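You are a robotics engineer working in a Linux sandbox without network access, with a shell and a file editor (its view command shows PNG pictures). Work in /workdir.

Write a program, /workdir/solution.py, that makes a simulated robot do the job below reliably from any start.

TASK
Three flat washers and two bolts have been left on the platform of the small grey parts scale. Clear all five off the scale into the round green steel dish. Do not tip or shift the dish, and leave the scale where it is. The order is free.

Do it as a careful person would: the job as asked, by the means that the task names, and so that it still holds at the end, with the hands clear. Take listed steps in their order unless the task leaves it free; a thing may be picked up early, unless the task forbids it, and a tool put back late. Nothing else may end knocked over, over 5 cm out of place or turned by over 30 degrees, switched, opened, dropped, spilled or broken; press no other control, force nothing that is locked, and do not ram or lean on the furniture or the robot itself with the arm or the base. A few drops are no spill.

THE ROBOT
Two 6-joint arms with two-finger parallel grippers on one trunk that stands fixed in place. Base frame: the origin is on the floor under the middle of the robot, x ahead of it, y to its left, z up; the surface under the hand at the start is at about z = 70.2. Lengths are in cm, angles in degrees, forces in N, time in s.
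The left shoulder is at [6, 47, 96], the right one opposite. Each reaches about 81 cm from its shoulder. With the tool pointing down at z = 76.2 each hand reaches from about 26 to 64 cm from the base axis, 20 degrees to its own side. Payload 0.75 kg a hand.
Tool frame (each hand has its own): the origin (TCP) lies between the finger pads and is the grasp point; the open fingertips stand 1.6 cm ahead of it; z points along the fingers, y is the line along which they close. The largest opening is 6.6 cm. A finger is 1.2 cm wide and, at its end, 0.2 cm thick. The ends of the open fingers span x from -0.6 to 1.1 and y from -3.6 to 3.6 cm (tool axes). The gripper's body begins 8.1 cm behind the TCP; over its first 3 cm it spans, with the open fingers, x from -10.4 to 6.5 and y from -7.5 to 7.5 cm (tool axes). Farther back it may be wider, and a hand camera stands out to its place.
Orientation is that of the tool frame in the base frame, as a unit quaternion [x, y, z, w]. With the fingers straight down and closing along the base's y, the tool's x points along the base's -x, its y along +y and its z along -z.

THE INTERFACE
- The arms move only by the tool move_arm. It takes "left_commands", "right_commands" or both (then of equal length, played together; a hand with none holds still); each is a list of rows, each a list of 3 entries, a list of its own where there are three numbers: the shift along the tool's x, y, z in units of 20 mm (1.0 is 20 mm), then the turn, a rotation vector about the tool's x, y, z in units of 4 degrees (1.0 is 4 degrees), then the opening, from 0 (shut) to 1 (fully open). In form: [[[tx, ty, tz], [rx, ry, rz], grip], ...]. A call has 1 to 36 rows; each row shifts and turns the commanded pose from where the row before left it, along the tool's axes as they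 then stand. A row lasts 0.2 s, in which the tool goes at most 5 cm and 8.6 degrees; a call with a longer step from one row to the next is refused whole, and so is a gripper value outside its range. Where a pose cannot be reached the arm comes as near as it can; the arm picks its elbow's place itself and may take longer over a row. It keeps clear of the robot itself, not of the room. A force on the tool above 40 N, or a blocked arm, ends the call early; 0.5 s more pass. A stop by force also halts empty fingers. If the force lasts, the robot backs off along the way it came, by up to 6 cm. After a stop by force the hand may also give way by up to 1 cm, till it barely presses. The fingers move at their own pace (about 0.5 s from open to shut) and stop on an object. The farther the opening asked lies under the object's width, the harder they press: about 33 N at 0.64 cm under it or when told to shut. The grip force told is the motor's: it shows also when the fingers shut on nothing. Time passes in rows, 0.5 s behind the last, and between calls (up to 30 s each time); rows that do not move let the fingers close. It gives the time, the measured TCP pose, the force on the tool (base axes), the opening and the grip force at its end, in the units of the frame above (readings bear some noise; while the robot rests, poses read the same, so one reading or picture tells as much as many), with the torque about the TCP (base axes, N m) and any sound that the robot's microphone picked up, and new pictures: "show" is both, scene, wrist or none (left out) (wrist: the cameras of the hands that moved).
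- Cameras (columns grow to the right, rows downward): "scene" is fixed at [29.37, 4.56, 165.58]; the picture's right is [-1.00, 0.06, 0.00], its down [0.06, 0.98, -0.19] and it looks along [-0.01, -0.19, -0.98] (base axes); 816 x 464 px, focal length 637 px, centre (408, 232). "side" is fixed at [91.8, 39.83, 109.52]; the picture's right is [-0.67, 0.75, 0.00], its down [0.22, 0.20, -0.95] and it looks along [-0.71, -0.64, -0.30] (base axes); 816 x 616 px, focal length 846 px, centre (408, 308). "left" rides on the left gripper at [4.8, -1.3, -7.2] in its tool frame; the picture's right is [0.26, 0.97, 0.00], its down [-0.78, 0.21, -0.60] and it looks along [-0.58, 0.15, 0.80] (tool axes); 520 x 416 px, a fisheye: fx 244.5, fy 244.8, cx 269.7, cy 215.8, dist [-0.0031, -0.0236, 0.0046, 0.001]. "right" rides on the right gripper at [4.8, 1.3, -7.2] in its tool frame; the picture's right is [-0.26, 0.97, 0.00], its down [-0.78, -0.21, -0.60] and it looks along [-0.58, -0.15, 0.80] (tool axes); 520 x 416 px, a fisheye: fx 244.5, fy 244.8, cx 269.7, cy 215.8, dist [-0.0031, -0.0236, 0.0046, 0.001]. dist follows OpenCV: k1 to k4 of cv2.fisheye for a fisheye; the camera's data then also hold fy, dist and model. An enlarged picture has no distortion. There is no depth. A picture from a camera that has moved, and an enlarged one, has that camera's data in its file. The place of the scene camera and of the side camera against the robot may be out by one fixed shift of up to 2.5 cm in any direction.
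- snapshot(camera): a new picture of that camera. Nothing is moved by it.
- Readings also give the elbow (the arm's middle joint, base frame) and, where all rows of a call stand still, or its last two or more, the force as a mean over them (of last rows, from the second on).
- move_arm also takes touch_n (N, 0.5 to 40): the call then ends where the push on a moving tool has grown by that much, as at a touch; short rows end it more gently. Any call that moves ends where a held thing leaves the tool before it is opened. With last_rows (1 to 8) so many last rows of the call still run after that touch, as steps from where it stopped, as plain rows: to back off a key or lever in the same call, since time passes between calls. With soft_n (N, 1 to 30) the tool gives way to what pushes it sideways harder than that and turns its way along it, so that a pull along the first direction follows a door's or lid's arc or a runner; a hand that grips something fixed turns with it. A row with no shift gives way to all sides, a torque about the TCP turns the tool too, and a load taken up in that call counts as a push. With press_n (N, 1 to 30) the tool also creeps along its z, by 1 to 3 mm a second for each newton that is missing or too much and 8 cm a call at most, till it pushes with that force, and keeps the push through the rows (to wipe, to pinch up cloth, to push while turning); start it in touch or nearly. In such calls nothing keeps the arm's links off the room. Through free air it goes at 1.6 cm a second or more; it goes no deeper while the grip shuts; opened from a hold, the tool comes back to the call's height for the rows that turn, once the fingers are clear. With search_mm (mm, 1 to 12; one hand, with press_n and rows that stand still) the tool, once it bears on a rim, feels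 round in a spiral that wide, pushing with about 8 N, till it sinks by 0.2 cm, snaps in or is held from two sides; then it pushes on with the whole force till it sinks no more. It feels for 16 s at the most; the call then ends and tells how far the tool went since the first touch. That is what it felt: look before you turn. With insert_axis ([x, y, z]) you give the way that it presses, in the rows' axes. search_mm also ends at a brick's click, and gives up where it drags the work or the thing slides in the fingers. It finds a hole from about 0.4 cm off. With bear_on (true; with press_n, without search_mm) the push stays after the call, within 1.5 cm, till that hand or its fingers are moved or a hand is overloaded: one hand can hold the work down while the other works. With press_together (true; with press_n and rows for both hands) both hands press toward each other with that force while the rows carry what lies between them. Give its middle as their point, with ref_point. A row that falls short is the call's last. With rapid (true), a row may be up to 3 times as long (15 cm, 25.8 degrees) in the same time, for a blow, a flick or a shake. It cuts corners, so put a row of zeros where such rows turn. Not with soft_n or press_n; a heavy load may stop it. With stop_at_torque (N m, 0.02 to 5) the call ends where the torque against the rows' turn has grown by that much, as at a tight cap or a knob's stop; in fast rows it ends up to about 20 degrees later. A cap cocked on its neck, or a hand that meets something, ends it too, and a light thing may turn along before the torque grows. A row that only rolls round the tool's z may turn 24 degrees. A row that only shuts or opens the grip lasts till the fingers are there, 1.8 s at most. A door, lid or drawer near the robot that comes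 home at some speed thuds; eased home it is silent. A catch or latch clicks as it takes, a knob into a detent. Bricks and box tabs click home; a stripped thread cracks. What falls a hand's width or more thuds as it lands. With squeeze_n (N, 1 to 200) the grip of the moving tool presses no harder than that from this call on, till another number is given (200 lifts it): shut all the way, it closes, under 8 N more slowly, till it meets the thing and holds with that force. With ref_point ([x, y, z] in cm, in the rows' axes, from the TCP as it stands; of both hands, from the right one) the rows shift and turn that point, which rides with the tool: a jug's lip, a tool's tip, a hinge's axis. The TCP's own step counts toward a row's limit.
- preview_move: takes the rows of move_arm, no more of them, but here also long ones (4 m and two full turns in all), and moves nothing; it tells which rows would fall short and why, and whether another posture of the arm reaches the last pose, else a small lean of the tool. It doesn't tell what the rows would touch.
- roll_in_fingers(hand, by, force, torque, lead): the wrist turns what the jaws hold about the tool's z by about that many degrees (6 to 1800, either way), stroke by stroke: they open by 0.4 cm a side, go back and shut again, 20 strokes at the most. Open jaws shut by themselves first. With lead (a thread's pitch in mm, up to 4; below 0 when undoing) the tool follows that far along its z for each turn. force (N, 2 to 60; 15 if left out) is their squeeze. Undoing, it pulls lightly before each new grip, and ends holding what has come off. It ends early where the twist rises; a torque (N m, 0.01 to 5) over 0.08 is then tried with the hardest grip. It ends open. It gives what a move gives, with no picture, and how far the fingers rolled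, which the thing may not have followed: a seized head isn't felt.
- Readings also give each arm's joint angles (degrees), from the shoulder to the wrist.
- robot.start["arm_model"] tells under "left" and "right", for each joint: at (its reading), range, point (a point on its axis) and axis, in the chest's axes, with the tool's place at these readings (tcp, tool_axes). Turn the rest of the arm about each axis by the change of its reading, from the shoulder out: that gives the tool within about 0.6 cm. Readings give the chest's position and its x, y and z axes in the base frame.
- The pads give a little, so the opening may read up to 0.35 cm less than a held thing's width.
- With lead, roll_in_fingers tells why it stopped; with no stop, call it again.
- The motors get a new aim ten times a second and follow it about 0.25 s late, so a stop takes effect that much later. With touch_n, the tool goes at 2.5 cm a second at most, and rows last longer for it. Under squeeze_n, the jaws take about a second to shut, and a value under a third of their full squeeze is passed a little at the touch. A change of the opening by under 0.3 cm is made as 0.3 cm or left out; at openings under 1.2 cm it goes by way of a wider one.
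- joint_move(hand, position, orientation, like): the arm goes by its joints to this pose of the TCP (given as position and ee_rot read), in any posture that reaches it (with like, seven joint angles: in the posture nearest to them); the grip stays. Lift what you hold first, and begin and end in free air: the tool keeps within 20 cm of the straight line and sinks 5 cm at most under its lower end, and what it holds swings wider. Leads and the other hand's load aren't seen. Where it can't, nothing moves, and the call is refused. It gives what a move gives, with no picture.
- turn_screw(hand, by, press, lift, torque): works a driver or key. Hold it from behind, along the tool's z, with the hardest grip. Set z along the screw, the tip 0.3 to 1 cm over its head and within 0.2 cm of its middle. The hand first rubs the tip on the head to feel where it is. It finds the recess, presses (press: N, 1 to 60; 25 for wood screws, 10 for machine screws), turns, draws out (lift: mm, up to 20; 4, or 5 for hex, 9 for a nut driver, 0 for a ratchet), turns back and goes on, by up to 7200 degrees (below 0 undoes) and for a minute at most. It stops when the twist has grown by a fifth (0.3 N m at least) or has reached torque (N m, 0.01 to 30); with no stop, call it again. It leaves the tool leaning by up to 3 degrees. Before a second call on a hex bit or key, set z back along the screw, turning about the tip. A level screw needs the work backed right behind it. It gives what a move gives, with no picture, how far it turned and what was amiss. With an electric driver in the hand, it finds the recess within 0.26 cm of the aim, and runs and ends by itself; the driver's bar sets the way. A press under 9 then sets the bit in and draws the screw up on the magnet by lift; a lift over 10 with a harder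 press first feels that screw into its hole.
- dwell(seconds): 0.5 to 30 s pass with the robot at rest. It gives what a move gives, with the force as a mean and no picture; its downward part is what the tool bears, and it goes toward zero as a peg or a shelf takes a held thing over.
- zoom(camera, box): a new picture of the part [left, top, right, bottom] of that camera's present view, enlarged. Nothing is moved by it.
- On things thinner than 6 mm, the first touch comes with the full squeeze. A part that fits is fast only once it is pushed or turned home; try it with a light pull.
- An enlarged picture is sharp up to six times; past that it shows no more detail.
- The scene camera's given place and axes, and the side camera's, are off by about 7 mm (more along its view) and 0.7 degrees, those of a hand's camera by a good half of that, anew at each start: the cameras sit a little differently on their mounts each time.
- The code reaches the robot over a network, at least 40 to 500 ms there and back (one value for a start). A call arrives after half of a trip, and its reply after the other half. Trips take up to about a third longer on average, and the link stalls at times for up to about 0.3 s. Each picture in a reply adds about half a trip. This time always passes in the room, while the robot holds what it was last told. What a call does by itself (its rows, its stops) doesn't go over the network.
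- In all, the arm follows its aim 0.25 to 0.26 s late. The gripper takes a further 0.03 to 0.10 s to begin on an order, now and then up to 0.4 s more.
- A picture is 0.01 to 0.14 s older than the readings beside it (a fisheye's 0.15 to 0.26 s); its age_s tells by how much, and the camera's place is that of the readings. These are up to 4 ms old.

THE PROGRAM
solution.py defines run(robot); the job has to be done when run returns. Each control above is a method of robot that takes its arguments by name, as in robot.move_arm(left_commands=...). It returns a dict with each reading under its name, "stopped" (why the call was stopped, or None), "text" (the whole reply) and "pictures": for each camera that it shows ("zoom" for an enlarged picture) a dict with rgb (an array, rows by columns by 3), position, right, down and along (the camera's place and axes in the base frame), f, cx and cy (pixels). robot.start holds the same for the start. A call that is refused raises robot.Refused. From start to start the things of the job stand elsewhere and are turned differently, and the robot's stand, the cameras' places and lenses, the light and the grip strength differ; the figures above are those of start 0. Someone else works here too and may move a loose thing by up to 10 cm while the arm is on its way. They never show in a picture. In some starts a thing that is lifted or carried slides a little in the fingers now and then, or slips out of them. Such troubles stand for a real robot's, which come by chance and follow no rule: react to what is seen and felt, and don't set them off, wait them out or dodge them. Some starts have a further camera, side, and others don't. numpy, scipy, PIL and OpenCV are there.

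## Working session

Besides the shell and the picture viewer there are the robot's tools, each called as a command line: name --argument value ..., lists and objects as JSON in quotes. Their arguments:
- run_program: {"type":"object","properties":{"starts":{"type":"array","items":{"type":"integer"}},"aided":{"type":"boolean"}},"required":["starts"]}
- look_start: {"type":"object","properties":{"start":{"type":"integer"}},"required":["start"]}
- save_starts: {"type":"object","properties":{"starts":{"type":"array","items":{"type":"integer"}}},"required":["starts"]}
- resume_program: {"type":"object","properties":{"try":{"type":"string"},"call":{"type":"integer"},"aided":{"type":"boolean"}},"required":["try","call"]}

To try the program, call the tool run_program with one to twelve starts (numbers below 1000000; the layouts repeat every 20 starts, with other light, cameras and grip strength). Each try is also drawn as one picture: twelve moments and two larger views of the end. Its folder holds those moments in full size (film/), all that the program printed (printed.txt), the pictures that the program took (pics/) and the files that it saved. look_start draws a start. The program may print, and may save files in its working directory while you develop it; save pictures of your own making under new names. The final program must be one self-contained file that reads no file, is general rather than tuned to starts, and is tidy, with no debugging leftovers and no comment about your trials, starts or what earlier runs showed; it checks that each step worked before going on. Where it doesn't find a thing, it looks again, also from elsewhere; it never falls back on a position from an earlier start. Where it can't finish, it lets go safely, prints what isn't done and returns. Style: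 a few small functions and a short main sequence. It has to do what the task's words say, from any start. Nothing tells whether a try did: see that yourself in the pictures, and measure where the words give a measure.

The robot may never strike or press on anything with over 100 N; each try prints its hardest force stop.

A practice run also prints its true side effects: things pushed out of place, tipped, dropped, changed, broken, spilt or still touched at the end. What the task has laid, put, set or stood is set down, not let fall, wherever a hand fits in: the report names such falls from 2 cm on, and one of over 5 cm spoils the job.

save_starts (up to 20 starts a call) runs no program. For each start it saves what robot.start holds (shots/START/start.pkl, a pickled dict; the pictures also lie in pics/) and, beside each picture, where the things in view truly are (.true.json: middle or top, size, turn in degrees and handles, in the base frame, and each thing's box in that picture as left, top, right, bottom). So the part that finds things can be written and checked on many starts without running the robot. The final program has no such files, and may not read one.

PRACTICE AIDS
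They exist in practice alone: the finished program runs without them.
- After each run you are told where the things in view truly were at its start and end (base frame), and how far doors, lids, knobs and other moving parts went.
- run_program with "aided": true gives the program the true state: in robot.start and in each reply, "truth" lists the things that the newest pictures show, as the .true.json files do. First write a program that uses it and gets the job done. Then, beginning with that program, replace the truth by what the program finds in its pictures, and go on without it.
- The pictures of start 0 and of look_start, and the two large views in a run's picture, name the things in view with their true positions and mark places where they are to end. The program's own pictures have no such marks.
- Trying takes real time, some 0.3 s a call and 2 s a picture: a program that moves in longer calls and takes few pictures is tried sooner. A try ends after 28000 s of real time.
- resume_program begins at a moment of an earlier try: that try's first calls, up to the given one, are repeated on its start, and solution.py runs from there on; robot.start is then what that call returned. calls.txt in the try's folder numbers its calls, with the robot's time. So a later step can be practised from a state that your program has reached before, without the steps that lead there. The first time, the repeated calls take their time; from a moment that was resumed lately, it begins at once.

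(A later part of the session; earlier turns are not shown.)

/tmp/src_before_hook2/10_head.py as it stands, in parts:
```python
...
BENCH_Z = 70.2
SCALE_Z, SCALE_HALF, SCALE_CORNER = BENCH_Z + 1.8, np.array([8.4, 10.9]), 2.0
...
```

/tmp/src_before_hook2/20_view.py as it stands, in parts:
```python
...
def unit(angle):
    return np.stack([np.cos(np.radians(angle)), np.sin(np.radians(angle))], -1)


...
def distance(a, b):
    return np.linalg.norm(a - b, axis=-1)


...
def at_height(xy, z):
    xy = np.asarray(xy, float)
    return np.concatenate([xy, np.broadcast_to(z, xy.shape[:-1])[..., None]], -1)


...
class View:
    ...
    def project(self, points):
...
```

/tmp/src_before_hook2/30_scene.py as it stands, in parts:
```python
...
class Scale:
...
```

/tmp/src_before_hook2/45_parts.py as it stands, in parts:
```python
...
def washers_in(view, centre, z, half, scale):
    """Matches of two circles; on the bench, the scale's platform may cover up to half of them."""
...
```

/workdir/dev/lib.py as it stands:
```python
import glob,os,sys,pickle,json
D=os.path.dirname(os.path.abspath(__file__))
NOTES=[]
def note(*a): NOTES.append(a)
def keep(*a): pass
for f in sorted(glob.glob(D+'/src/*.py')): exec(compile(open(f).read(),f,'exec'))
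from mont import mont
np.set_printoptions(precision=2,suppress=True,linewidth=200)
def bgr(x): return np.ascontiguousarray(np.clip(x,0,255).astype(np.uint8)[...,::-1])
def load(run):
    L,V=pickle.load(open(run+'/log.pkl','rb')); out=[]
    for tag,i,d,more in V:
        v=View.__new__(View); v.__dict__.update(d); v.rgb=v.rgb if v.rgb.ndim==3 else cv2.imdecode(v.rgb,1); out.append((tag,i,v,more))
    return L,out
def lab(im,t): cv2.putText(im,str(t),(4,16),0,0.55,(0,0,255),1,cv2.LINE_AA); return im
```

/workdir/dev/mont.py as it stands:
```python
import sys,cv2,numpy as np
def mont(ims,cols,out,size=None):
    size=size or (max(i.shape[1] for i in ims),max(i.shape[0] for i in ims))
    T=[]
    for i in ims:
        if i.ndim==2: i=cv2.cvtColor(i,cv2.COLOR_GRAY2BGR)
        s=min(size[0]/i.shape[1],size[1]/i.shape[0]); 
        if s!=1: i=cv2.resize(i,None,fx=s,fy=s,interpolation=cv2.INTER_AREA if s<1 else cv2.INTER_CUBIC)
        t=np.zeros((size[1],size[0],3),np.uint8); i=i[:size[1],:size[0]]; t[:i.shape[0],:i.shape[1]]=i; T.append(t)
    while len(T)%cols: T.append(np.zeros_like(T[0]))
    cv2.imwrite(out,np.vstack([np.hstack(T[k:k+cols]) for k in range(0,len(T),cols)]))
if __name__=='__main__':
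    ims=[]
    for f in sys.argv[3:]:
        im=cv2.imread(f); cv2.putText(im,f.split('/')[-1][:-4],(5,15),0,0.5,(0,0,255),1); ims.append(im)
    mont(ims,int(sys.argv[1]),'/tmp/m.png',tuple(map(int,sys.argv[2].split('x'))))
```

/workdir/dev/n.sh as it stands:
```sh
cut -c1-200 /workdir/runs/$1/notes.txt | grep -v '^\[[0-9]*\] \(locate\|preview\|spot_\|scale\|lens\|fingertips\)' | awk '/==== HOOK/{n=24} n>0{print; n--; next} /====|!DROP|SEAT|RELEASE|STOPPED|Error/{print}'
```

run_program --starts '[5101,5103,5106,5107,5116,5119]' --aided true

```text
start 5101: the program ran to its end; ended at 1065 s after 658 calls; force stops 0; side effects: washer was dropped, not set down; picture: runs/033_start5101/film.png
truly, at the start (base frame, cm): bolt middle [47.1, -2.0, 72.9], turned 51.0 degrees; washer dish middle [25.5, 8.3, 72.0], turned -72.0 degrees; bolt middle [53.3, -7.0, 72.9], turned 51.0 degrees; washer middle [41.9, -6.8, 72.1], turned -39.0 degrees; washer middle [45.8, -10.0, 72.1], turned -39.0 degrees; washer middle [49.7, -13.1, 72.1], turned -39.0 degrees; parts scale middle [50.5, -7.3, 71.1], turned 51.0 degrees; fuel bottle cap middle [60.0, -40.0, 88.6], turned -90.0 degrees; spark plugs carton middle [56.5, 17.5, 72.9], turned -99.0 degrees; fuel bottle middle [60.0, -40.0, 79.7], turned -90.0 degrees; parts scale tare button middle [60.7, -8.4, 72.1], slid to -0.0 (shut 0.0, open 0.2); right tool box latch middle [56.8, 33.8, 76.4], turned to 0.0 degrees (shut 0.0, open 60.0)
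truly, at the end (base frame, cm): bolt middle [27.1, 8.2, 71.5], turned 40.0 degrees; washer dish middle [25.5, 8.3, 72.0], turned -72.0 degrees; bolt middle [25.2, 9.7, 71.5], turned 39.0 degrees; washer middle [26.7, 9.3, 71.3], turned 143.0 degrees; washer middle [23.8, 0.4, 71.4], turned 24.0 degrees; washer middle [27.0, 9.3, 71.8], turned 44.0 degrees; parts scale middle [51.0, -7.2, 71.1], turned 50.0 degrees; crimper anvil middle [51.8, 59.4, 81.9], slid to -0.0 (shut 0.0, open 1.1); fuel bottle cap middle [60.0, -40.0, 88.6], turned -90.0 degrees; rubber mallet middle [39.4, 55.3, 73.2], turned -126.0 degrees; crimper jaws middle [48.3, 58.9, 72.8], turned to -0.0 degrees (shut 0.0, open 6.0); left tool box latch middle [56.0, 61.8, 76.4], turned to 0.0 degrees (shut 0.0, open 60.0); fuel bottle middle [60.0, -40.0, 79.7], turned -90.0 degrees; right tool box latch middle [56.8, 33.8, 76.4], turned to 0.0 degrees (shut 0.0, open 60.0); corner bead crimper middle [49.5, 73.4, 74.6], turned -82.0 degrees; funnel middle [62.0, -54.0, 75.2], turned -90.0 degrees
truly, parts that move: parts scale tare button slides from 0 (shut) to 2 (open) mm: -0 at the start, -0 to -0 on the way, -0 at the end; right tool box latch turns from 0 (shut) to 60 (open) degrees: 0 at the start, 0 to 0 on the way, 0 at the end; crimper anvil slides from 0 (shut) to 11 (open) mm: -0 at the start, -0 to -0 on the way, -0 at the end; crimper jaws turns from 0 (shut) to 6 (open) degrees: -0 at the start, -0 to -0 on the way, -0 at the end; left tool box latch turns from 0 (shut) to 60 (open) degrees: 0 at the start, 0 to 0 on the way, 0 at the end; tool box lid turns from 0 (shut) to 100 (open) degrees: -0 at the start, -0 to -0 on the way, -0 at the end
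Not done: 1 of the 3 washers not seen in the dish.

start 5103: the program ran to its end; ended at 960 s after 582 calls; force stops 1, the hardest at 40 N; side effects: none; picture: runs/033_start5103/film.png
truly, at the start (base frame, cm): bolt middle [52.7, -4.4, 72.9], turned 50.0 degrees; washer dish middle [32.2, 3.1, 72.0], turned -130.0 degrees; bolt middle [58.9, -9.4, 72.9], turned 50.0 degrees; washer middle [47.5, -9.1, 72.1], turned -40.0 degrees; washer middle [51.4, -12.3, 72.1], turned -40.0 degrees; washer middle [55.2, -15.5, 72.1], turned -40.0 degrees; parts scale middle [56.1, -9.7, 71.1], turned 50.0 degrees; fuel bottle cap middle [65.0, -35.0, 88.6], turned -90.0 degrees; fuel bottle middle [65.0, -35.0, 79.7], turned -90.0 degrees; funnel middle [67.0, -49.0, 75.2], turned -90.0 degrees; parts scale tare button middle [66.2, -10.9, 72.1], slid to -0.0 (shut 0.0, open 0.2); hose clips carton middle [61.5, -65.5, 73.7], turned -76.0 degrees; spark plugs carton middle [61.5, 22.5, 72.9], turned -99.0 degrees
truly, at the end (base frame, cm): bolt middle [31.0, 4.4, 71.5], turned 32.0 degrees; washer dish middle [32.2, 3.1, 72.0], turned -130.0 degrees; bolt middle [33.8, 3.9, 71.5], turned 47.0 degrees; washer middle [33.4, 4.1, 71.8], turned -26.0 degrees; washer middle [32.1, 4.6, 71.9], turned -23.0 degrees; washer middle [34.0, 0.5, 70.7], turned 74.0 degrees; parts scale middle [56.1, -9.7, 71.1], turned 51.0 degrees; crimper anvil middle [56.9, 64.4, 81.9], slid to -0.0 (shut 0.0, open 1.1); fuel bottle cap middle [65.0, -35.0, 88.6], turned -90.0 degrees; rubber mallet middle [44.4, 60.3, 73.2], turned -126.0 degrees; crimper jaws middle [53.3, 63.9, 72.8], turned to -0.0 degrees (shut 0.0, open 6.0); right tool box latch middle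 [61.8, 38.8, 76.4], turned to 0.0 degrees (shut 0.0, open 60.0); fuel bottle middle [65.0, -35.0, 79.7], turned -90.0 degrees; left tool box latch middle [61.0, 66.7, 76.4], turned to 0.0 degrees (shut 0.0, open 60.0); hose clips carton middle [61.5, -65.5, 73.7], turned -76.0 degrees; funnel middle [67.0, -49.0, 75.2], turned -90.0 degrees
truly, parts that move: parts scale tare button slides from 0 (shut) to 2 (open) mm: -0 at the start, -0 to -0 on the way, -0 at the end; crimper anvil slides from 0 (shut) to 11 (open) mm: -0 at the start, -0 to -0 on the way, -0 at the end; crimper jaws turns from 0 (shut) to 6 (open) degrees: -0 at the start, -0 to -0 on the way, -0 at the end; right tool box latch turns from 0 (shut) to 60 (open) degrees: 0 at the start, 0 to 0 on the way, 0 at the end; left tool box latch turns from 0 (shut) to 60 (open) degrees: 0 at the start, 0 to 0 on the way, 0 at the end

start 5106: the program ran to its end; ended at 648 s after 472 calls; force stops 0; side effects: none; picture: runs/033_start5106/film.png
truly, at the start (base frame, cm): bolt middle [47.0, -6.0, 72.9], turned 14.0 degrees; washer dish middle [26.5, -11.0, 72.0], turned -99.0 degrees; bolt middle [49.0, -13.7, 72.9], turned 14.0 degrees; washer middle [40.0, -6.8, 72.1], turned -76.0 degrees; washer middle [41.3, -11.6, 72.1], turned -76.0 degrees; washer middle [42.5, -16.5, 72.1], turned -76.0 degrees; parts scale middle [46.6, -12.3, 71.1], turned 14.0 degrees; fuel bottle cap middle [60.0, -35.0, 88.6], turned -90.0 degrees; fuel bottle middle [60.0, -35.0, 79.7], turned -90.0 degrees; parts scale tare button middle [54.1, -19.3, 72.1], slid to -0.0 (shut 0.0, open 0.2); funnel middle [62.0, -49.0, 75.2], turned -90.0 degrees; spark plugs carton middle [56.5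, 22.5, 72.9], turned -99.0 degrees; hose clips carton middle [56.5, -65.5, 73.7], turned -76.0 degrees; right tool box latch middle [56.8, 38.8, 76.4], turned to 0.0 degrees (shut 0.0, open 60.0)
truly, at the end (base frame, cm): bolt middle [28.7, -10.0, 71.5], turned -14.0 degrees; washer dish middle [26.5, -11.0, 72.0], turned -99.0 degrees; bolt middle [25.6, -12.9, 71.5], turned 0.0 degrees; washer middle [24.1, -11.1, 70.7], turned -54.0 degrees; washer middle [26.6, -11.2, 71.1], turned -36.0 degrees; washer middle [24.4, -10.3, 71.0], turned -99.0 degrees; parts scale middle [47.3, -12.1, 71.1], turned 15.0 degrees; fuel bottle cap middle [60.0, -35.0, 88.6], turned -90.0 degrees; rubber mallet middle [39.4, 60.3, 73.2], turned -126.0 degrees; right tool box latch middle [56.8, 38.8, 76.4], turned to 0.0 degrees (shut 0.0, open 60.0); crimper jaws middle [48.3, 63.9, 72.8], turned to -0.0 degrees (shut 0.0, open 6.0); fuel bottle middle [60.0, -35.0, 79.7], turned -90.0 degrees; hose clips carton middle [56.5, -65.5, 73.7], turned -76.0 degrees; funnel middle [62.0, -49.0, 75.2], turned -90.0 degrees; corner bead crimper middle [49.5, 78.4, 74.6], turned -82.0 degrees; tool box lid middle [69.3, 53.0, 79.9], turned to -0.0 degrees (shut 0.0, open 100.0)
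truly, parts that move: parts scale tare button slides from 0 (shut) to 2 (open) mm: -0 at the start, -0 to -0 on the way, -0 at the end; right tool box latch turns from 0 (shut) to 60 (open) degrees: 0 at the start, 0 to 0 on the way, 0 at the end; crimper anvil slides from 0 (shut) to 11 (open) mm: -0 at the start, -0 to -0 on the way, -0 at the end; crimper jaws turns from 0 (shut) to 6 (open) degrees: -0 at the start, -0 to -0 on the way, -0 at the end; left tool box latch turns from 0 (shut) to 60 (open) degrees: 0 at the start, 0 to 0 on the way, 0 at the end; tool box lid turns from 0 (shut) to 100 (open) degrees: -0 at the start, -0 to -0 on the way, -0 at the end

start 5107: the program ran to its end; ended at 658 s after 467 calls; force stops 1, the hardest at 40 N; side effects: none; picture: runs/033_start5107/film.png
truly, at the start (base frame, cm): bolt middle [43.3, -14.4, 72.9], turned 3.0 degrees; washer dish middle [22.6, -13.1, 72.0], turned 110.0 degrees; bolt middle [43.7, -22.4, 72.9], turned 3.0 degrees; washer middle [36.2, -13.8, 72.1], turned -87.0 degrees; washer middle [36.5, -18.8, 72.1], turned -87.0 degrees; washer middle [36.8, -23.8, 72.1], turned -87.0 degrees; parts scale middle [41.6, -20.5, 71.1], turned 3.0 degrees; fuel bottle cap middle [55.0, -40.0, 88.6], turned -90.0 degrees; fuel bottle middle [55.0, -40.0, 79.7], turned -90.0 degrees; spark plugs carton middle [51.5, 17.5, 72.9], turned -99.0 degrees; parts scale tare button middle [47.5, -28.8, 72.1], slid to -0.0 (shut 0.0, open 0.2); funnel middle [57.0, -54.0, 75.2], turned -90.0 degrees
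truly, at the end (base frame, cm): bolt middle [22.5, -14.6, 71.5], turned 0.0 degrees; washer dish middle [22.6, -13.1, 72.0], turned 110.0 degrees; bolt middle [23.6, -12.8, 71.5], turned 1.0 degrees; washer middle [21.9, -13.4, 72.6], turned -73.0 degrees; washer middle [22.4, -13.4, 72.2], turned -104.0 degrees; washer middle [22.7, -13.1, 71.9], turned -138.0 degrees; parts scale middle [41.7, -21.3, 71.1], turned -2.0 degrees; fuel bottle cap middle [55.0, -40.0, 88.6], turned -90.0 degrees; rubber mallet middle [34.4, 55.3, 73.2], turned -126.0 degrees; fuel bottle middle [55.0, -40.0, 79.7], turned -90.0 degrees; parts scale tare button middle [46.9, -30.1, 72.1], slid to -0.0 (shut 0.0, open 0.2); funnel middle [57.0, -54.0, 75.2], turned -90.0 degrees; tool box lid middle [64.3, 48.0, 79.9], turned to -0.0 degrees (shut 0.0, open 100.0); hose clips carton middle [51.5, -70.5, 73.7], turned -76.0 degrees
truly, parts that move: parts scale tare button slides from 0 (shut) to 2 (open) mm: -0 at the start, -0 to -0 on the way, -0 at the end; crimper jaws turns from 0 (shut) to 6 (open) degrees: -0 at the start, -0 to -0 on the way, -0 at the end; right tool box latch turns from 0 (shut) to 60 (open) degrees: 0 at the start, 0 to 0 on the way, 0 at the end; tool box lid turns from 0 (shut) to 100 (open) degrees: -0 at the start, -0 to -0 on the way, -0 at the end; left tool box latch turns from 0 (shut) to 60 (open) degrees: 0 at the start, 0 to 0 on the way, 0 at the end; crimper anvil slides from 0 (shut) to 11 (open) mm: -0 at the start, -0 to -0 on the way, -0 at the end

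start 5116: the program ran to its end; ended at 556 s after 421 calls; force stops 0; side effects: none; picture: runs/033_start5116/film.png
truly, at the start (base frame, cm): bolt middle [46.0, 4.0, 72.9], turned 0.0 degrees; washer dish middle [25.5, -4.6, 72.0], turned -10.0 degrees; bolt middle [46.0, -4.0, 72.9], turned 0.0 degrees; washer middle [39.0, 5.0, 72.1], turned -90.0 degrees; washer middle [39.0, 0.0, 72.1], turned -90.0 degrees; washer middle [39.0, -5.0, 72.1], turned -90.0 degrees; parts scale middle [44.0, -2.0, 71.1], turned 0.0 degrees; parts scale tare button middle [49.5, -10.6, 72.1], slid to -0.0 (shut 0.0, open 0.2); fuel bottle cap middle [60.0, -35.0, 88.6], turned -90.0 degrees; spark plugs carton middle [56.5, 22.5, 72.9], turned -99.0 degrees; fuel bottle middle [60.0, -35.0, 79.7], turned -90.0 degrees; right tool box latch middle [56.8, 38.8, 76.4], turned to 0.0 degrees (shut 0.0, open 60.0)
truly, at the end (base frame, cm): bolt middle [26.3, -4.3, 71.5], turned 7.0 degrees; washer dish middle [25.5, -4.6, 72.0], turned -10.0 degrees; bolt middle [26.4, -6.6, 71.5], turned 6.0 degrees; washer middle [26.5, -5.2, 71.4], turned -95.0 degrees; washer middle [34.8, 0.1, 71.2], turned -82.0 degrees; washer middle [27.9, -4.8, 71.7], turned -107.0 degrees; parts scale middle [44.0, -2.1, 71.1], turned 0.0 degrees; fuel bottle cap middle [60.0, -35.0, 88.6], turned -90.0 degrees; rubber mallet middle [39.4, 60.3, 73.2], turned -126.0 degrees; right tool box latch middle [56.8, 38.8, 76.4], turned to 0.0 degrees (shut 0.0, open 60.0); fuel bottle middle [60.0, -35.0, 79.7], turned -90.0 degrees; hose clips carton middle [56.5, -65.5, 73.7], turned -76.0 degrees; funnel middle [62.0, -49.0, 75.2], turned -90.0 degrees; tool box lid middle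 [69.3, 53.0, 79.9], turned to -0.0 degrees (shut 0.0, open 100.0); spark plugs carton middle [56.5, 22.5, 72.9], turned -99.0 degrees
truly, parts that move: parts scale tare button slides from 0 (shut) to 2 (open) mm: -0 at the start, -0 to -0 on the way, -0 at the end; right tool box latch turns from 0 (shut) to 60 (open) degrees: 0 at the start, 0 to 0 on the way, 0 at the end; crimper jaws turns from 0 (shut) to 6 (open) degrees: -0 at the start, -0 to -0 on the way, -0 at the end; tool box lid turns from 0 (shut) to 100 (open) degrees: -0 at the start, -0 to -0 on the way, -0 at the end; left tool box latch turns from 0 (shut) to 60 (open) degrees: 0 at the start, 0 to 0 on the way, 0 at the end; crimper anvil slides from 0 (shut) to 11 (open) mm: -0 at the start, -0 to -0 on the way, -0 at the end
Not done: 1 of the 3 washers not seen in the dish.

start 5119: the program ran to its end; ended at 608 s after 493 calls; force stops 0; side effects: none; picture: runs/033_start5119/film.png
truly, at the start (base frame, cm): bolt middle [50.5, -3.3, 72.9], turned -72.0 degrees; washer dish middle [22.6, -0.7, 72.0], turned 178.0 degrees; bolt middle [42.9, -5.7, 72.9], turned -72.0 degrees; washer middle [49.4, 3.7, 72.1], turned -162.0 degrees; washer middle [44.6, 2.2, 72.1], turned -162.0 degrees; washer middle [39.8, 0.7, 72.1], turned -162.0 degrees; parts scale middle [44.2, -3.2, 71.1], turned -72.0 degrees; fuel bottle cap middle [55.0, -30.0, 88.6], turned -90.0 degrees; parts scale tare button middle [37.7, -11.1, 72.1], slid to -0.0 (shut 0.0, open 0.2); fuel bottle middle [55.0, -30.0, 79.7], turned -90.0 degrees; spark plugs carton middle [51.5, 27.5, 72.9], turned -99.0 degrees; funnel middle [57.0, -44.0, 75.2], turned -90.0 degrees; right tool box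 latch middle [51.8, 43.8, 76.4], turned to 0.0 degrees (shut 0.0, open 60.0)
truly, at the end (base frame, cm): bolt middle [21.1, -0.4, 71.5], turned -81.0 degrees; washer dish middle [22.4, -0.6, 72.0], turned 178.0 degrees; bolt middle [24.0, -2.0, 71.5], turned -135.0 degrees; washer middle [22.6, -1.3, 71.2], turned -108.0 degrees; washer middle [23.3, 1.2, 70.7], turned -37.0 degrees; washer middle [23.6, 1.1, 71.0], turned -40.0 degrees; parts scale middle [44.2, -3.2, 71.1], turned -72.0 degrees; right tool box latch middle [51.8, 43.8, 76.4], turned to 0.0 degrees (shut 0.0, open 60.0); fuel bottle cap middle [55.0, -30.0, 88.6], turned -90.0 degrees; hose clips carton middle [51.5, -60.5, 73.7], turned -76.0 degrees; crimper anvil middle [46.9, 69.4, 81.9], slid to -0.0 (shut 0.0, open 1.1); spark plugs carton middle [51.5, 27.5, 72.9], turned -99.0 degrees; funnel middle [57.0, -44.0, 75.2], turned -90.0 degrees; fuel bottle middle [55.0, -30.0, 79.7], turned -90.0 degrees; rubber mallet middle [34.4, 65.3, 73.2], turned -126.0 degrees; crimper jaws middle [43.3, 68.9, 72.8], turned to -0.0 degrees (shut 0.0, open 6.0)
truly, parts that move: parts scale tare button slides from 0 (shut) to 2 (open) mm: -0 at the start, -0 to -0 on the way, -0 at the end; right tool box latch turns from 0 (shut) to 60 (open) degrees: 0 at the start, 0 to 0 on the way, 0 at the end; crimper anvil slides from 0 (shut) to 11 (open) mm: -0 at the start, -0 to -0 on the way, -0 at the end; crimper jaws turns from 0 (shut) to 6 (open) degrees: -0 at the start, -0 to -0 on the way, -0 at the end; left tool box latch turns from 0 (shut) to 60 (open) degrees: 0 at the start, 0 to 0 on the way, 0 at the end; tool box lid turns from 0 (shut) to 100 (open) degrees: -0 at the start, -0 to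 -0 on the way, -0 at the end
```

```bash
cd /workdir; sed -i 's/n=24/n=13/' dev/n.sh; for s in 5101 5106 5107; do echo "#### $s"; bash dev/n.sh 033_start$s | cut -c1-150; done
```

```text
#### 5101
[9] ==== GRASP w[41.31 -7.41] s0.88
[34] SEAT [0.01 0.04 0.  ] 0.50
[43] !DROP 0.72 0.70
[52] ==== GRASP w[ 45.21 -10.46] s0.87
[76] SEAT [-0.22  0.05 -0.02] 0.50
[87] !DROP 0.29 0.32
[96] ==== GRASP w[ 49.13 -13.55] s0.87
[116] SEAT [ 0.    0.03 -0.  ] 0.50
[128] !DROP 0.29 0.35
[137] ==== GRASP b[46.78 -2.43]52 s0.67
[159] SEAT [ 0.04  0.02 -0.02] 0.49
[177] RELEASE [0.02 0.19 0.18] 
[188] ==== GRASP b[51.07 -4.82]64 s0.68
[211] SEAT [ 0.05  0.24 -0.03] 0.33
[231] RELEASE [-0.1  -0.34 -0.36] 
[261] ==== GRASP w[38.43 -1.8 ] s0.75
[285] SEAT [ 0.23 -0.03 -0.02] 0.50
[312] ==== GRASP w[38.95 -1.93] s0.76
[336] SEAT [ 0.19  0.06 -0.01] 0.50
[356] ==== HOOK w[38.95 -1.93] s0.76 [-1.3   0.75] 1.37
[357] play r tip [38.69 -2.38 80.69] lag [-0.39 -0.75 -2.11] w 3.63 Fz -9.70
[358] play r tip [33.97 -8.88 92.99] lag [ 0.01 -0.04 -1.01] w 3.63 Fz -0.40
[359] play r tip [35.27 -6.87 90.77] lag [-0.23 -0.22 -1.23] w 5.02 Fz 0.50
[360] found itself right [-0.5  -1.11 -0.09] [ 0.42  2.57 -1.5 ]
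[361] seen by right w[37.5  -2.68] s0.89 | w[39.45 -1.63] s0.71
[362] play r tip [37.11  0.74 78.12] lag [-0.02 -0.61  0.4 ] w 6.60 Fz 4.80
[363] found itself right [-0.23 -1.26 -0.02] [ 0.3   2.36 -1.93]
[364] play r tip [37.29  1.43 74.23] lag [ 0.15 -0.53  0.41] w 6.60 Fz 5.00
[365] play r tip [37.17  1.41 73.12] lag [ 0.19 -0.46  0.52] w 6.60 Fz 6.00
[366] play r tip [37.15  1.38 71.74] lag [ 0.22 -0.44  0.54] w 6.60 Fz 5.90
[367] play r tip [37.15  1.41 70.79] lag [ 0.24 -0.37  0.61] w 6.60 Fz 6.10
[368] play r tip [37.22  1.54 70.76] lag [ 0.31 -0.24  0.98] w 6.60 Fz 11.30
[395] ==== GRASP w[36.25 -2.08] s0.79
[419] SEAT [ 0.01 -0.13 -0.  ] 0.50
[433] RELEASE [-0.02  0.1   0.09] 
[462] ==== GRASP w[38.19 -1.48] s0.89
[486] SEAT [-0.   -0.04 -0.02] 0.50
[507] RELEASE [ 0.03 -0.01 -0.  ] 
[565] ==== GRASP w[37.34 -8.36] s0.47
[585] SEAT [ 0.08 -0.05 -0.01] 0.50
#### 5106
[9] ==== GRASP w[40.06 -6.35] s0.91
[34] SEAT [-0.25 -0.07 -0.01] 0.50
[42] !DROP 0.35 0.17
[51] ==== GRASP w[ 42.51 -16.05] s0.90
[71] SEAT [ 0.05 -0.11 -0.01] 0.50
[80] !DROP 0.87 1.13
[89] ==== GRASP w[ 41.3  -11.17] s0.89
[113] SEAT [-0.25  0.01 -0.01] 0.50
[121] !DROP 0.41 0.17
[130] ==== GRASP b[ 50.71 -10.37]348 s0.84
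[152] SEAT [-0.13 -0.3   0.01] 0.33
[170] RELEASE [ 0.23 -0.05 -0.01] 
[181] ==== GRASP b[ 49.42 -13.16]16 s0.79
[199] SEAT [ 0.19  0.06 -0.01] 0.50
[216] RELEASE [0.11 0.   0.18] 
[246] ==== GRASP w[ 35.56 -12.33] s0.90
[266] SEAT [-0.17  0.22 -0.03] 0.50
[280] RELEASE [-0.11  0.01 -0.07] 
[319] ==== GRASP w[ 38.21 -15.33] s0.53
[321] ==== HOOK w[ 38.21 -15.33] s0.53 [-1.5  0. ] 0.61
[322] play r tip [ 34.   -19.46  91.52] lag [-0.04 -0.04 -0.48] w 5.06 Fz -0.80
[323] found itself right [-0.04  0.46  0.23] [0.17 0.71 1.14]
[324] seen by right w[ 38.26 -15.13] s0.51
[325] play r tip [ 40.22 -13.26  79.09] lag [-0.05 -0.3   0.32] w 6.55 Fz 5.20
[326] found itself right [0.11 0.52 0.28] [ 0.79 -0.21  1.19]
[327] play r tip [ 40.43 -13.    75.34] lag [ 0.11 -0.34  0.39] w 6.55 Fz 5.90
[328] play r tip [ 40.33 -12.94  74.22] lag [ 0.16 -0.33  0.54] w 6.55 Fz 6.20
[329] play r tip [ 40.07 -12.81  72.72] lag [-0.04 -0.18  0.5 ] w 6.58 Fz 9.90
[330] play r tip [ 40.43 -12.7   72.34] lag [0.12 0.08 1.07] w 6.53 Fz 14.40
[331] play r tip [ 40.54 -12.75  72.01] lag [0.23 0.03 1.14] w 6.53 Fz 16.70
[332] play r tip [ 40.72 -12.56  72.02] lag [0.41 0.21 1.55] w 6.51 Fz 22.20
[332] touch [0.45 0.4  0.25] [ 1.23 -0.82 -0.51]
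[359] ==== GRASP w[35.76 -6.08] s0.89
[379] SEAT [-0.09  0.11  0.01] 0.50
[394] RELEASE [-0.11 -0.15 -0.14] 
[423] ==== GRASP w[ 37.01 -15.18] s0.91
[443] SEAT [-0.01 -0.11 -0.01] 0.50
[457] RELEASE [ 0.09 -0.19  0.16] 
#### 5107
[9] ==== GRASP w[ 38.08 -19.89] s0.89
[30] SEAT [-0.2  -0.13 -0.01] 0.50
[38] !DROP 0.26 0.25
[47] ==== GRASP w[ 38.32 -24.89] s0.88
[67] SEAT [-0.05  0.01 -0.  ] 0.50
[76] !DROP 0.24 0.26
[85] ==== GRASP w[ 37.87 -14.85] s0.91
[109] SEAT [ 0.12  0.05 -0.01] 0.50
[118] !DROP 0.89 1.01
[127] ==== GRASP b[ 45.8  -23.57]4 s0.69
[145] SEAT [-0.14  0.08  0.  ] 0.50
[163] RELEASE [ 0.01 -0.28 -0.18] 
[174] ==== GRASP b[ 45.5  -15.57]4 s0.70
[192] SEAT [-0.04 -0.17  0.04] 0.50
[208] RELEASE [-0.16 -0.13 -0.07] 
[238] ==== GRASP w[ 32.86 -22.82] s0.89
[258] SEAT [-0.02  0.12  0.  ] 0.50
[272] RELEASE [0.07 0.04 0.02] 
[301] ==== GRASP w[ 34.21 -19.37] s0.85
[303] ==== HOOK w[ 34.21 -19.37] s0.85 [-1.5  0. ] 0.50
[304] play r tip [ 29.69 -23.85  91.89] lag [-0.35 -0.4  -0.11] w 4.96 Fz -0.40
[305] found itself right [ 1.67 -1.21  0.01] [-1.   -0.41 -0.68]
[306] seen by right 
[307] play r tip [ 36.47 -17.97  78.57] lag [-0.17 -0.36 -0.03] w 6.55 Fz 4.90
[308] found itself right [ 1.22 -0.85 -0.21] [-0.15  1.15  0.77]
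[309] play r tip [ 36.77 -17.59  75.28] lag [-0.04 -0.34  0.15] w 6.55 Fz 6.90
[310] play r tip [ 36.79 -17.6   73.92] lag [ 0.12 -0.33  0.17] w 6.55 Fz 5.10
[311] play r tip [ 36.59 -17.61  72.58] lag [ 0.08 -0.33  0.15] w 6.55 Fz 6.90
[312] play r tip [ 36.74 -17.48  72.  ] lag [ 0.18 -0.2   0.55] w 6.58 Fz 19.20
[313] play r tip [ 36.8  -17.37  71.97] lag [ 0.24 -0.09  0.92] w 6.58 Fz 20.10
[313] touch [0.16 0.24 0.37] [ 0.24 -0.3  -0.19]
[314] play r tip [ 36.81 -17.32  71.6 ] lag [ 0.25 -0.04  0.62] w 6.55 Fz 11.20
[315] STOPPED None ['right hand out of reach, approached as far as the arm can: row 2 (row 2: joint 6 at its end (1 is at the shoulder); short by 1.1 
[340] ==== GRASP w[ 33.62 -19.46] s0.89
[360] SEAT [-0.   -0.06 -0.  ] 0.50
[374] RELEASE [-0.14 -0.18 -0.03] 
[416] ==== GRASP w[ 34.35 -12.45] s0.46
[437] SEAT [-0.17 -0.14  0.02] 0.50
[438] STOPPED stopped in row 1 (right hand): the force on the tool passed its limit at 40 N (the readings are from after the stop); the commanded pose
[452] RELEASE [ 0.07 -0.15  0.03] 
```

```bash
cd /workdir/dev; cat > t_mv.py <<'EOF'
from lib import *
for run in sys.argv[1:]:
    L,V=pickle.load(open(run+'/log.pkl','rb')); last={}
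    for i,(n,k,o,t) in enumerate(L):
        for x in o.get('truth',[]) or []:
            if x['name'] in('parts scale','washer dish'):
                c=np.r_[x['centre'][:2],x['yaw']]
                p=last.get(x['name'])
                if p is None or distance(c[:2],p[:2])>0.12 or abs(c[2]-p[2])>1.1:
                    if p is not None: print(run[-9:],i,x['name'],p,'->',c)
                    last[x['name']]=c
EOF
python3 t_mv.py ../runs/033_*; for s in 5103 5116 5119; do echo "#### $s"; bash n.sh 033_start$s | grep -v 'SEAT\|RELEASE\|GRASP b' | cut -c1-130; done
```

```text
start5101 586 parts scale [50.5 -7.3 51. ] -> [51.  -7.2 50. ]
start5106 330 parts scale [ 46.6 -12.3  14. ] -> [ 47.3 -12.1  15. ]
start5107 312 parts scale [ 41.6 -20.5   3. ] -> [ 41.7 -20.4   3. ]
start5107 433 parts scale [ 41.7 -20.4   3. ] -> [ 41.4 -20.7  -1. ]
start5107 434 parts scale [ 41.4 -20.7  -1. ] -> [ 41.3 -20.8  -2. ]
start5107 438 parts scale [ 41.3 -20.8  -2. ] -> [ 41.4 -21.2  -1. ]
start5107 439 parts scale [ 41.4 -21.2  -1. ] -> [ 41.6 -21.2  -2. ]
start5107 442 parts scale [ 41.6 -21.2  -2. ] -> [ 41.7 -21.3  -2. ]
start5119 405 washer dish [ 22.6  -0.7 178. ] -> [ 22.4  -0.6 178. ]
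#### 5103
[9] ==== GRASP w[ 54.56 -15.15] s0.83
[42] !DROP 0.52 0.64
[51] ==== GRASP w[ 50.73 -12.  ] s0.81
[83] !DROP 0.30 0.30
[92] ==== GRASP w[46.92 -8.83] s0.82
[125] !DROP 0.39 0.53
[251] ==== GRASP w[43.24 -5.21] s0.51
[306] ==== HOOK w[43.24 -5.21] s0.51 [-1.3   0.75] 1.14
[307] play r tip [44.13 -4.44 80.14] lag [-0.39 -0.69 -2.66] w 3.60 Fz -8.60
[308] play r tip [ 39.02 -10.47  92.43] lag [ 0.22 -0.07 -1.57] w 3.60 Fz 0.90
[309] play r tip [39.38 -9.76 90.66] lag [ 0.03 -0.19 -1.34] w 4.99 Fz -0.90
[310] found itself right [-0.46  0.64 -0.25] [-0.63 -1.71  0.94]
[311] seen by right w[41.39 -5.11] s0.58 | w[42.64 -5.06] s0.59 | w[45.69 -2.11] s0.81
[312] play r tip [44.38 -7.72 79.14] lag [ 0.1  -0.28  0.38] w 6.60 Fz 2.90
[313] found itself right [-0.52  0.86  0.04] [-0.23 -1.53  1.68]
[314] play r tip [44.38 -7.43 75.29] lag [ 0.2  -0.26  0.4 ] w 6.60 Fz 4.30
[315] play r tip [44.22 -7.52 74.11] lag [ 0.14 -0.35  0.45] w 6.60 Fz 6.20
[316] play r tip [44.19 -7.35 72.68] lag [ 0.05 -0.25  0.36] w 6.60 Fz 5.70
[317] play r tip [44.35 -7.37 71.96] lag [ 0.12 -0.18  0.56] w 6.57 Fz 10.10
[318] play r tip [44.44 -7.3  71.93] lag [ 0.2  -0.1   0.93] w 6.55 Fz 10.60
[345] ==== GRASP w[45.73 -2.15] s0.81
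[411] ==== GRASP w[41.72 -5.09] s0.49
[460] ==== GRASP w[40.37 -5.14] s0.49
[486] STOPPED stopped in row 1 (right hand): the force on the tool passed its limit at 40 N (the readings are from after the stop)
[529] ==== GRASP w[40.07 -5.39] s0.82
#### 5116
[9] ==== GRASP w[39.73  6.02] s0.72
[44] !DROP 0.67 0.64
[53] ==== GRASP w[39.78  1.02] s0.67
[86] !DROP 0.84 0.92
[95] ==== GRASP w[39.85 -3.95] s0.72
[129] !DROP 0.24 0.17
[257] ==== GRASP w[34.33  4.06] s0.89
[325] ==== GRASP w[34.89 -4.98] s0.79
#### 5119
[9] ==== GRASP w[45.25  4.67] s0.89
[37] ==== GRASP w[47.34  2.52] s0.90
[85] !DROP 0.71 0.84
[94] ==== GRASP w[49.97  6.21] s0.89
[131] !DROP 0.19 0.29
[140] ==== GRASP w[40.49  3.12] s0.88
[175] !DROP 0.79 0.88
[309] ==== GRASP w[34.25  6.91] s0.91
[377] ==== GRASP w[31.05  0.26] s0.83
[442] ==== GRASP w[30.1   4.71] s0.63
```

```bash
cd /workdir/dev; sed -n '/^\[565\]/,/^\[590\]/p' ../runs/033_start5101/notes.txt | grep -v 'locate\|preview' | cut -c1-140;  sed -n '/^\[416\] ====/,/^\[442\]/p' ../runs/033_start5107/notes.txt | grep -v 'locate\|preview' | cut -c1-140; cat > t_v2.py <<'EOF'
from lib import *
ims=[]
for a in sys.argv[1:]:
    r,idx=a.split(':'); L,V=load('../runs/'+r); del L
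    for k in idx.split(','):
        c=[x for x in V if x[0]=='parts' and x[1]>=int(k)][0]
        ims.append(lab(bgr(c[2].rgb),f'{r[-4:]} {c[1]}'))
mont(ims,4,'/tmp/v.png',(400,340))
EOF
python3 t_v2.py 033_start5101:565,567,574 033_start5107:416,420,426,433 033_start5116:330,360,385
```

```text
[565] seen by right w[37.34 -8.36] s0.47
[565] ==== GRASP w[37.34 -8.36] s0.47
[567] plan right [37.24 -8.07 70.45] [21. 30.  0.] 229.38 near 27.54
[569] plan right [25.5   8.96 72.87] [26.  0.  8.] 54.04 near 20.39
[570] play r tip [ 33.45 -13.03  92.06] lag [-0.2  -0.14  0.06] w 4.99 Fz 3.60
[571] found itself right [-0.55 -1.07 -0.08] [ 0.58  2.43 -1.64]
[572] seen by right w[37.29 -8.31] s0.53
[574] plan right [36.9  -8.14 70.25] [21.  6.  0.] 132.90 near 30.18
[575] play r tip [36.85 -8.41 78.86] lag [-0.   -0.26  0.61] w 3.60 Fz 1.80
[576] found itself right [-0.42 -1.15  0.04] [ 0.45  2.51 -2.12]
[577] seen by right w[37.49 -8.56] s0.44
[578] play r tip [37.08 -8.24 74.86] lag [0.02 0.16 1.11] w 3.60 Fz 5.80
[579] seen by right w[37.34 -8.46] s0.44
[580] play r tip [36.83 -8.59 70.78] lag [-0.06 -0.12  0.64] w 3.60 Fz 5.90
[581] seen by right w[37.34 -8.36] s0.48
[582] play r tip [37.05 -8.2  70.24] lag [ 0.09 -0.12  0.63] w 3.60 Fz 5.40
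[583] play r tip [37.07 -8.16 70.23] lag [ 0.1  -0.08  1.02] w 3.53 Fz 13.10
[583] touch [ 0.16  0.04 -0.02] [-0.19 -0.03  0.12]
[584] play r tip [37.06 -8.16 70.25] lag [ 0.1  -0.08  0.72] w 3.56 Fz 11.50
[585] seen by right w[37.39 -8.41] s0.46
[585] SEAT [ 0.08 -0.05 -0.01] 0.50
[586] play r tip [36.96 -8.   70.25] lag [0.   0.08 0.72] w 2.17 Fz 8.80
[588] plan right [26.16  8.3  72.67] [26.  8.  0.] 54.67 near 19.11
[589] play r tip [36.68 -8.53 72.84] lag [-0.29 -0.45 -1.39] w 2.17 Fz -9.50
[590] play r tip [36.72 -8.52 75.08] lag [-0.25 -0.43 -1.3 ] w 2.17 Fz -8.90
[416] ==== GRASP w[ 34.35 -12.45] s0.46
[418] plan right [ 34.45 -12.17  70.27] [-19.   8.   0.] 80.05 near 25.10
[420] plan right [ 24.5  -13.33  73.06] [-14. -16.   8.] 71.78 near 18.96
[421] play r tip [ 29.97 -17.12  91.34] lag [-0.67 -0.15 -0.66] w 4.99 Fz -1.20
[422] found itself right [ 1.62 -1.   -0.06] [-1.12 -0.76 -0.62]
[423] seen by right w[ 34.2 -12.5] s0.42
[425] plan right [ 34.3  -12.22  70.27] [-19.   8.   0.] 73.70 near 25.10
[426] play r tip [ 33.49 -12.48  77.53] lag [-0.75 -0.28 -0.74] w 3.60 Fz 2.60
[427] found itself right [ 1.94 -1.2   0.09] [-1.27 -1.15 -0.27]
[428] seen by right w[ 34.2 -12.9] s0.58
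[429] play r tip [ 33.62 -12.68  73.38] lag [-0.62 -0.08 -0.39] w 3.60 Fz 4.90
[430] seen by right w[ 34.25 -12.9 ] s0.55
[431] play r tip [ 34.21 -12.75  71.28] lag [-0.7  -0.23 -0.38] w 3.60 Fz 3.40
[432] seen by right w[ 34.4  -12.85] s0.51
[433] play r tip [ 34.45 -12.37  70.96] lag [-0.69 -0.05  0.31] w 3.54 Fz 16.70
[434] play r tip [ 34.36 -12.41  70.43] lag [-0.78 -0.09  0.18] w 3.62 Fz 15.70
[435] play r tip [ 34.38 -12.38  70.42] lag [-0.76 -0.06  0.57] w 3.68 Fz 24.50
[435] touch [-0.06  0.17  0.15] [ 0.49 -0.08 -0.03]
[436] play r tip [ 34.38 -12.38  70.28] lag [-0.76 -0.06  0.28] w 3.71 Fz 19.70
[437] seen by right 
[437] SEAT [-0.17 -0.14  0.02] 0.50
[438] STOPPED stopped in row 1 (right hand): the force on the tool passed its limit at 40 N (the readings are from after the stop); the comm
[439] play r tip [ 34.72 -12.19  70.3 ] lag [-0.42  0.12  0.3 ] w 2.23 Fz 4.70
[441] plan right [ 24.   -14.2   73.12] [  1. -16.   0.] 72.92 near 19.01
[442] play r tip [ 34.92 -12.51  73.67] lag [-0.22 -0.2  -1.01] w 2.23 Fz -8.70
```

View /tmp/v.png

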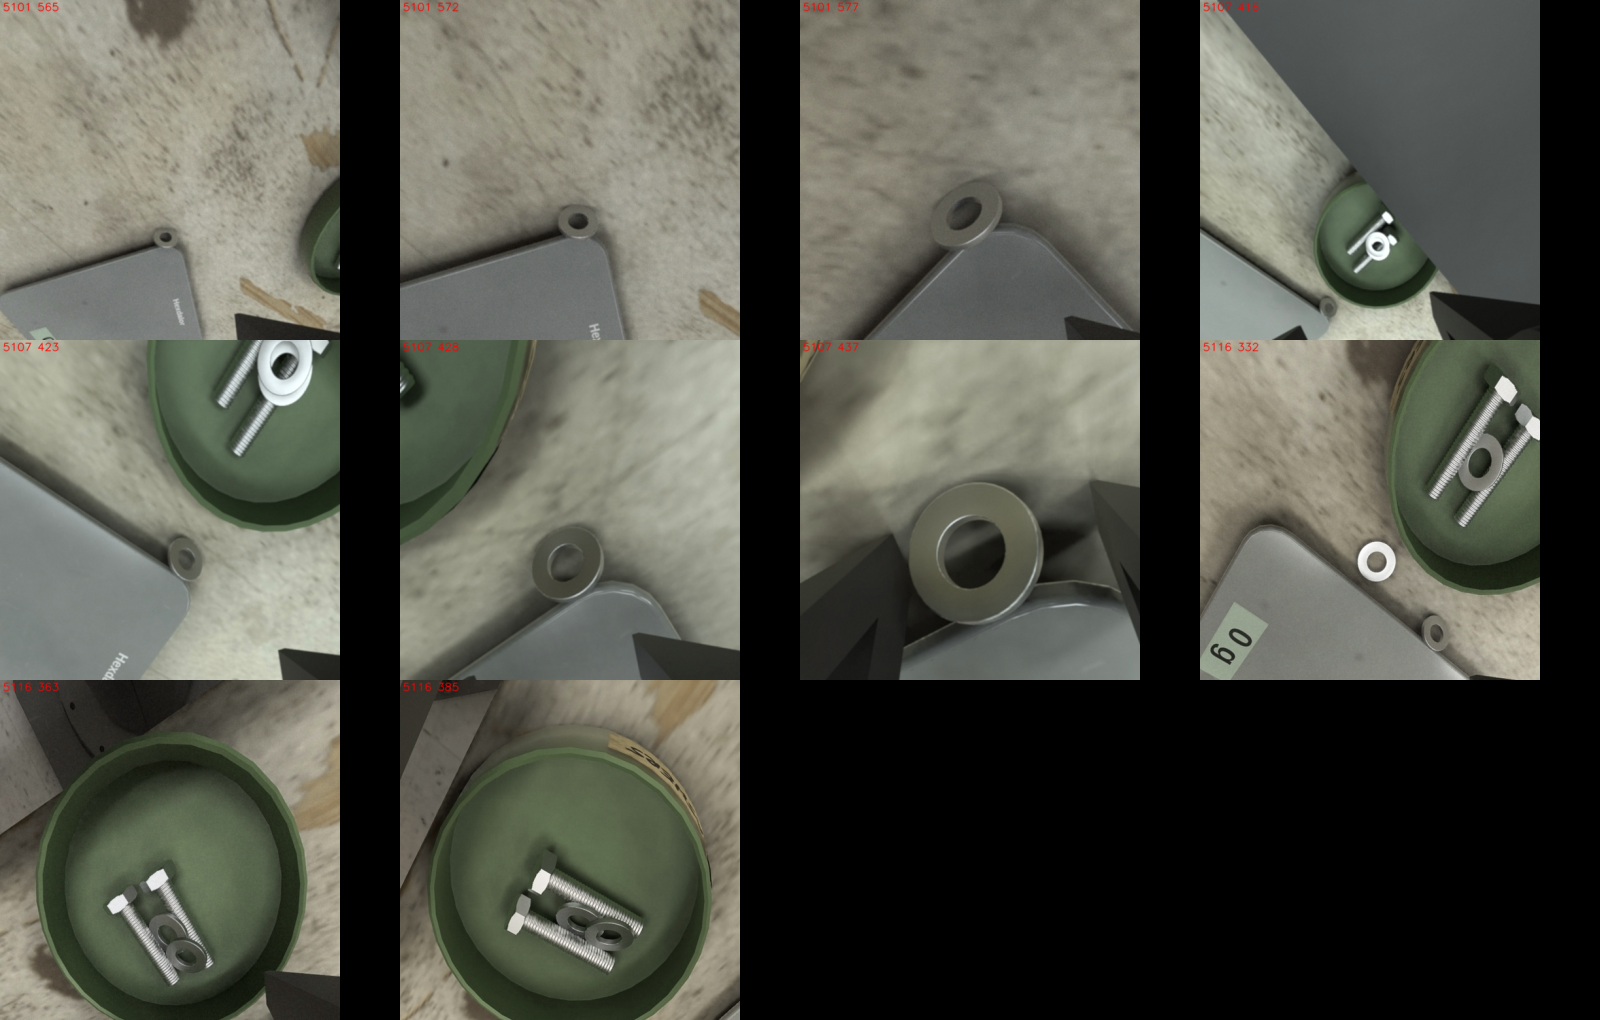

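```bash
cd /workdir/dev; for s in 5106:321 5107:303; do grep "^\[${s#*:}\] plan" ../runs/033_start${s%:*}/notes.txt; done; cat > t_hk.py <<'EOF'
from lib import *
for r,i,tip in (('033_start5106',324,None),('033_start5107',306,None),('032_start5072',37,None)):
    L,V=load('../runs/'+r)
    c=[x for x in V if x[0]=='parts' and x[1]==i][0]; m=c[3]; sc=Scale(*m[3])
    print(r,'scale',sc,[(t[1],round(t[2],2),round(float(sc.distance(t[1])),2)) for t in m[5] if t[0]=='washer' and distance(t[1],m[0])<3], [(p['xy'],round(float(sc.distance(p['xy'])),2)) for p in m[4]])
    s=[x for x in V if x[0]=='self' and x[1]>i][0]; v=s[2]
    im=bgr(v.rgb); im=cv2.resize(im,None,fx=3,fy=3,interpolation=cv2.INTER_CUBIC)
    pts=[]
    for a in range(0,360,2):
        rr=5
        while sc.distance(sc.xy+rr*unit(a))<0: rr+=0.02
        pts.append(sc.xy+rr*unit(a))
    for p in v.project(at_height(np.array(pts),SCALE_Z)): cv2.circle(im,tuple(((p+0.5)*3).astype(int)),1,(0,0,255),-1)
    q=((v.project(at_height(m[0],BENCH_Z))+0.5)*3).astype(int); cv2.circle(im,tuple(q),3,(0,255,0),-1)
    cv2.imwrite(f'/tmp/h_{r[-4:]}.png',im[max(q[1]-250,0):q[1]+250,max(q[0]-250,0):q[0]+250])
mont([cv2.imread(f'/tmp/h_{k}.png') for k in (5106,5107,5072)],3,'/tmp/v.png',(500,500))
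EOF
python3 t_hk.py
```

```text
[321] plan right [ 40.22 -13.16  71.76] [-55. -18.  24.] 36.66 near 31.61
[303] plan right [ 36.64 -17.61  71.6 ] [114.  18. -21.] 43.71 near 25.15
033_start5106 scale Scale(xy=array([ 46.62, -11.85]), yaw=np.float64(14.296386781943887)) [(array([ 38.04, -15.4 ]), 70.2, 0.79)] [(array([ 38.26, -15.13]), 0.51)]
033_start5107 scale Scale(xy=array([ 43.21, -21.54]), yaw=np.float64(2.6942997308980052)) [(array([ 34.63, -19.29]), 72.0, 0.07)] []
032_start5072 scale Scale(xy=array([52.35, -3.43]), yaw=np.float64(26.830433222041027)) [(array([45.14, -8.21]), 70.2, 0.19)] [(array([44.97, -8.37]), 0.41)]
```

View /tmp/v.png

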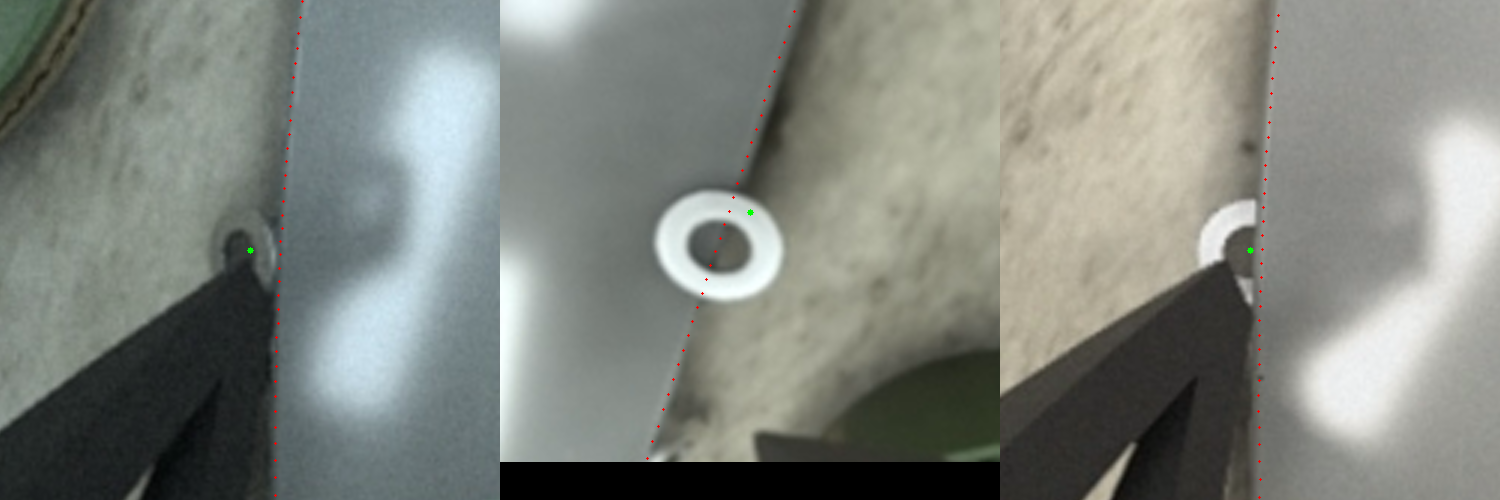

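```bash
cd /workdir/dev; cat > t_half2.py <<'EOF'
from lib import *
n=0; worst=[]
for run in sys.argv[1:]:
    try: L,V=load(run)
    except Exception as e: continue
    del L
    for t,i,v,m in V:
        if t=='parts' and m[1]==BENCH_Z and len(m)>5 and m[5]:
            sc=Scale(*m[3]); globals()['WASHER_LEAST']=0.3
            W=washers_in(v,m[0],m[1],m[2],sc); T=[x[1] for x in m[5] if x[0]=='washer']; n+=1
            dish=[x[1] for x in m[5] if x[0]=='washer dish']
            for w in W:
                if min([distance(w.xy,x) for x in T]+[9])>2.5 and not (dish and distance(w.xy,dish[0])<6.2) and sc.distance(w.xy)>-0.2:
                    worst.append((round(float(w.score),2),run[-13:],i,round(float(sc.distance(w.xy)),2)))
    NOTES.clear()
print(n,'views'); print(*sorted(worst)[::-1][:14],sep='\n')
EOF
timeout 570 python3 t_half2.py ../runs/033_* ../runs/030_* ../runs/016_* ../runs/015_*
```

```text
449 views
```

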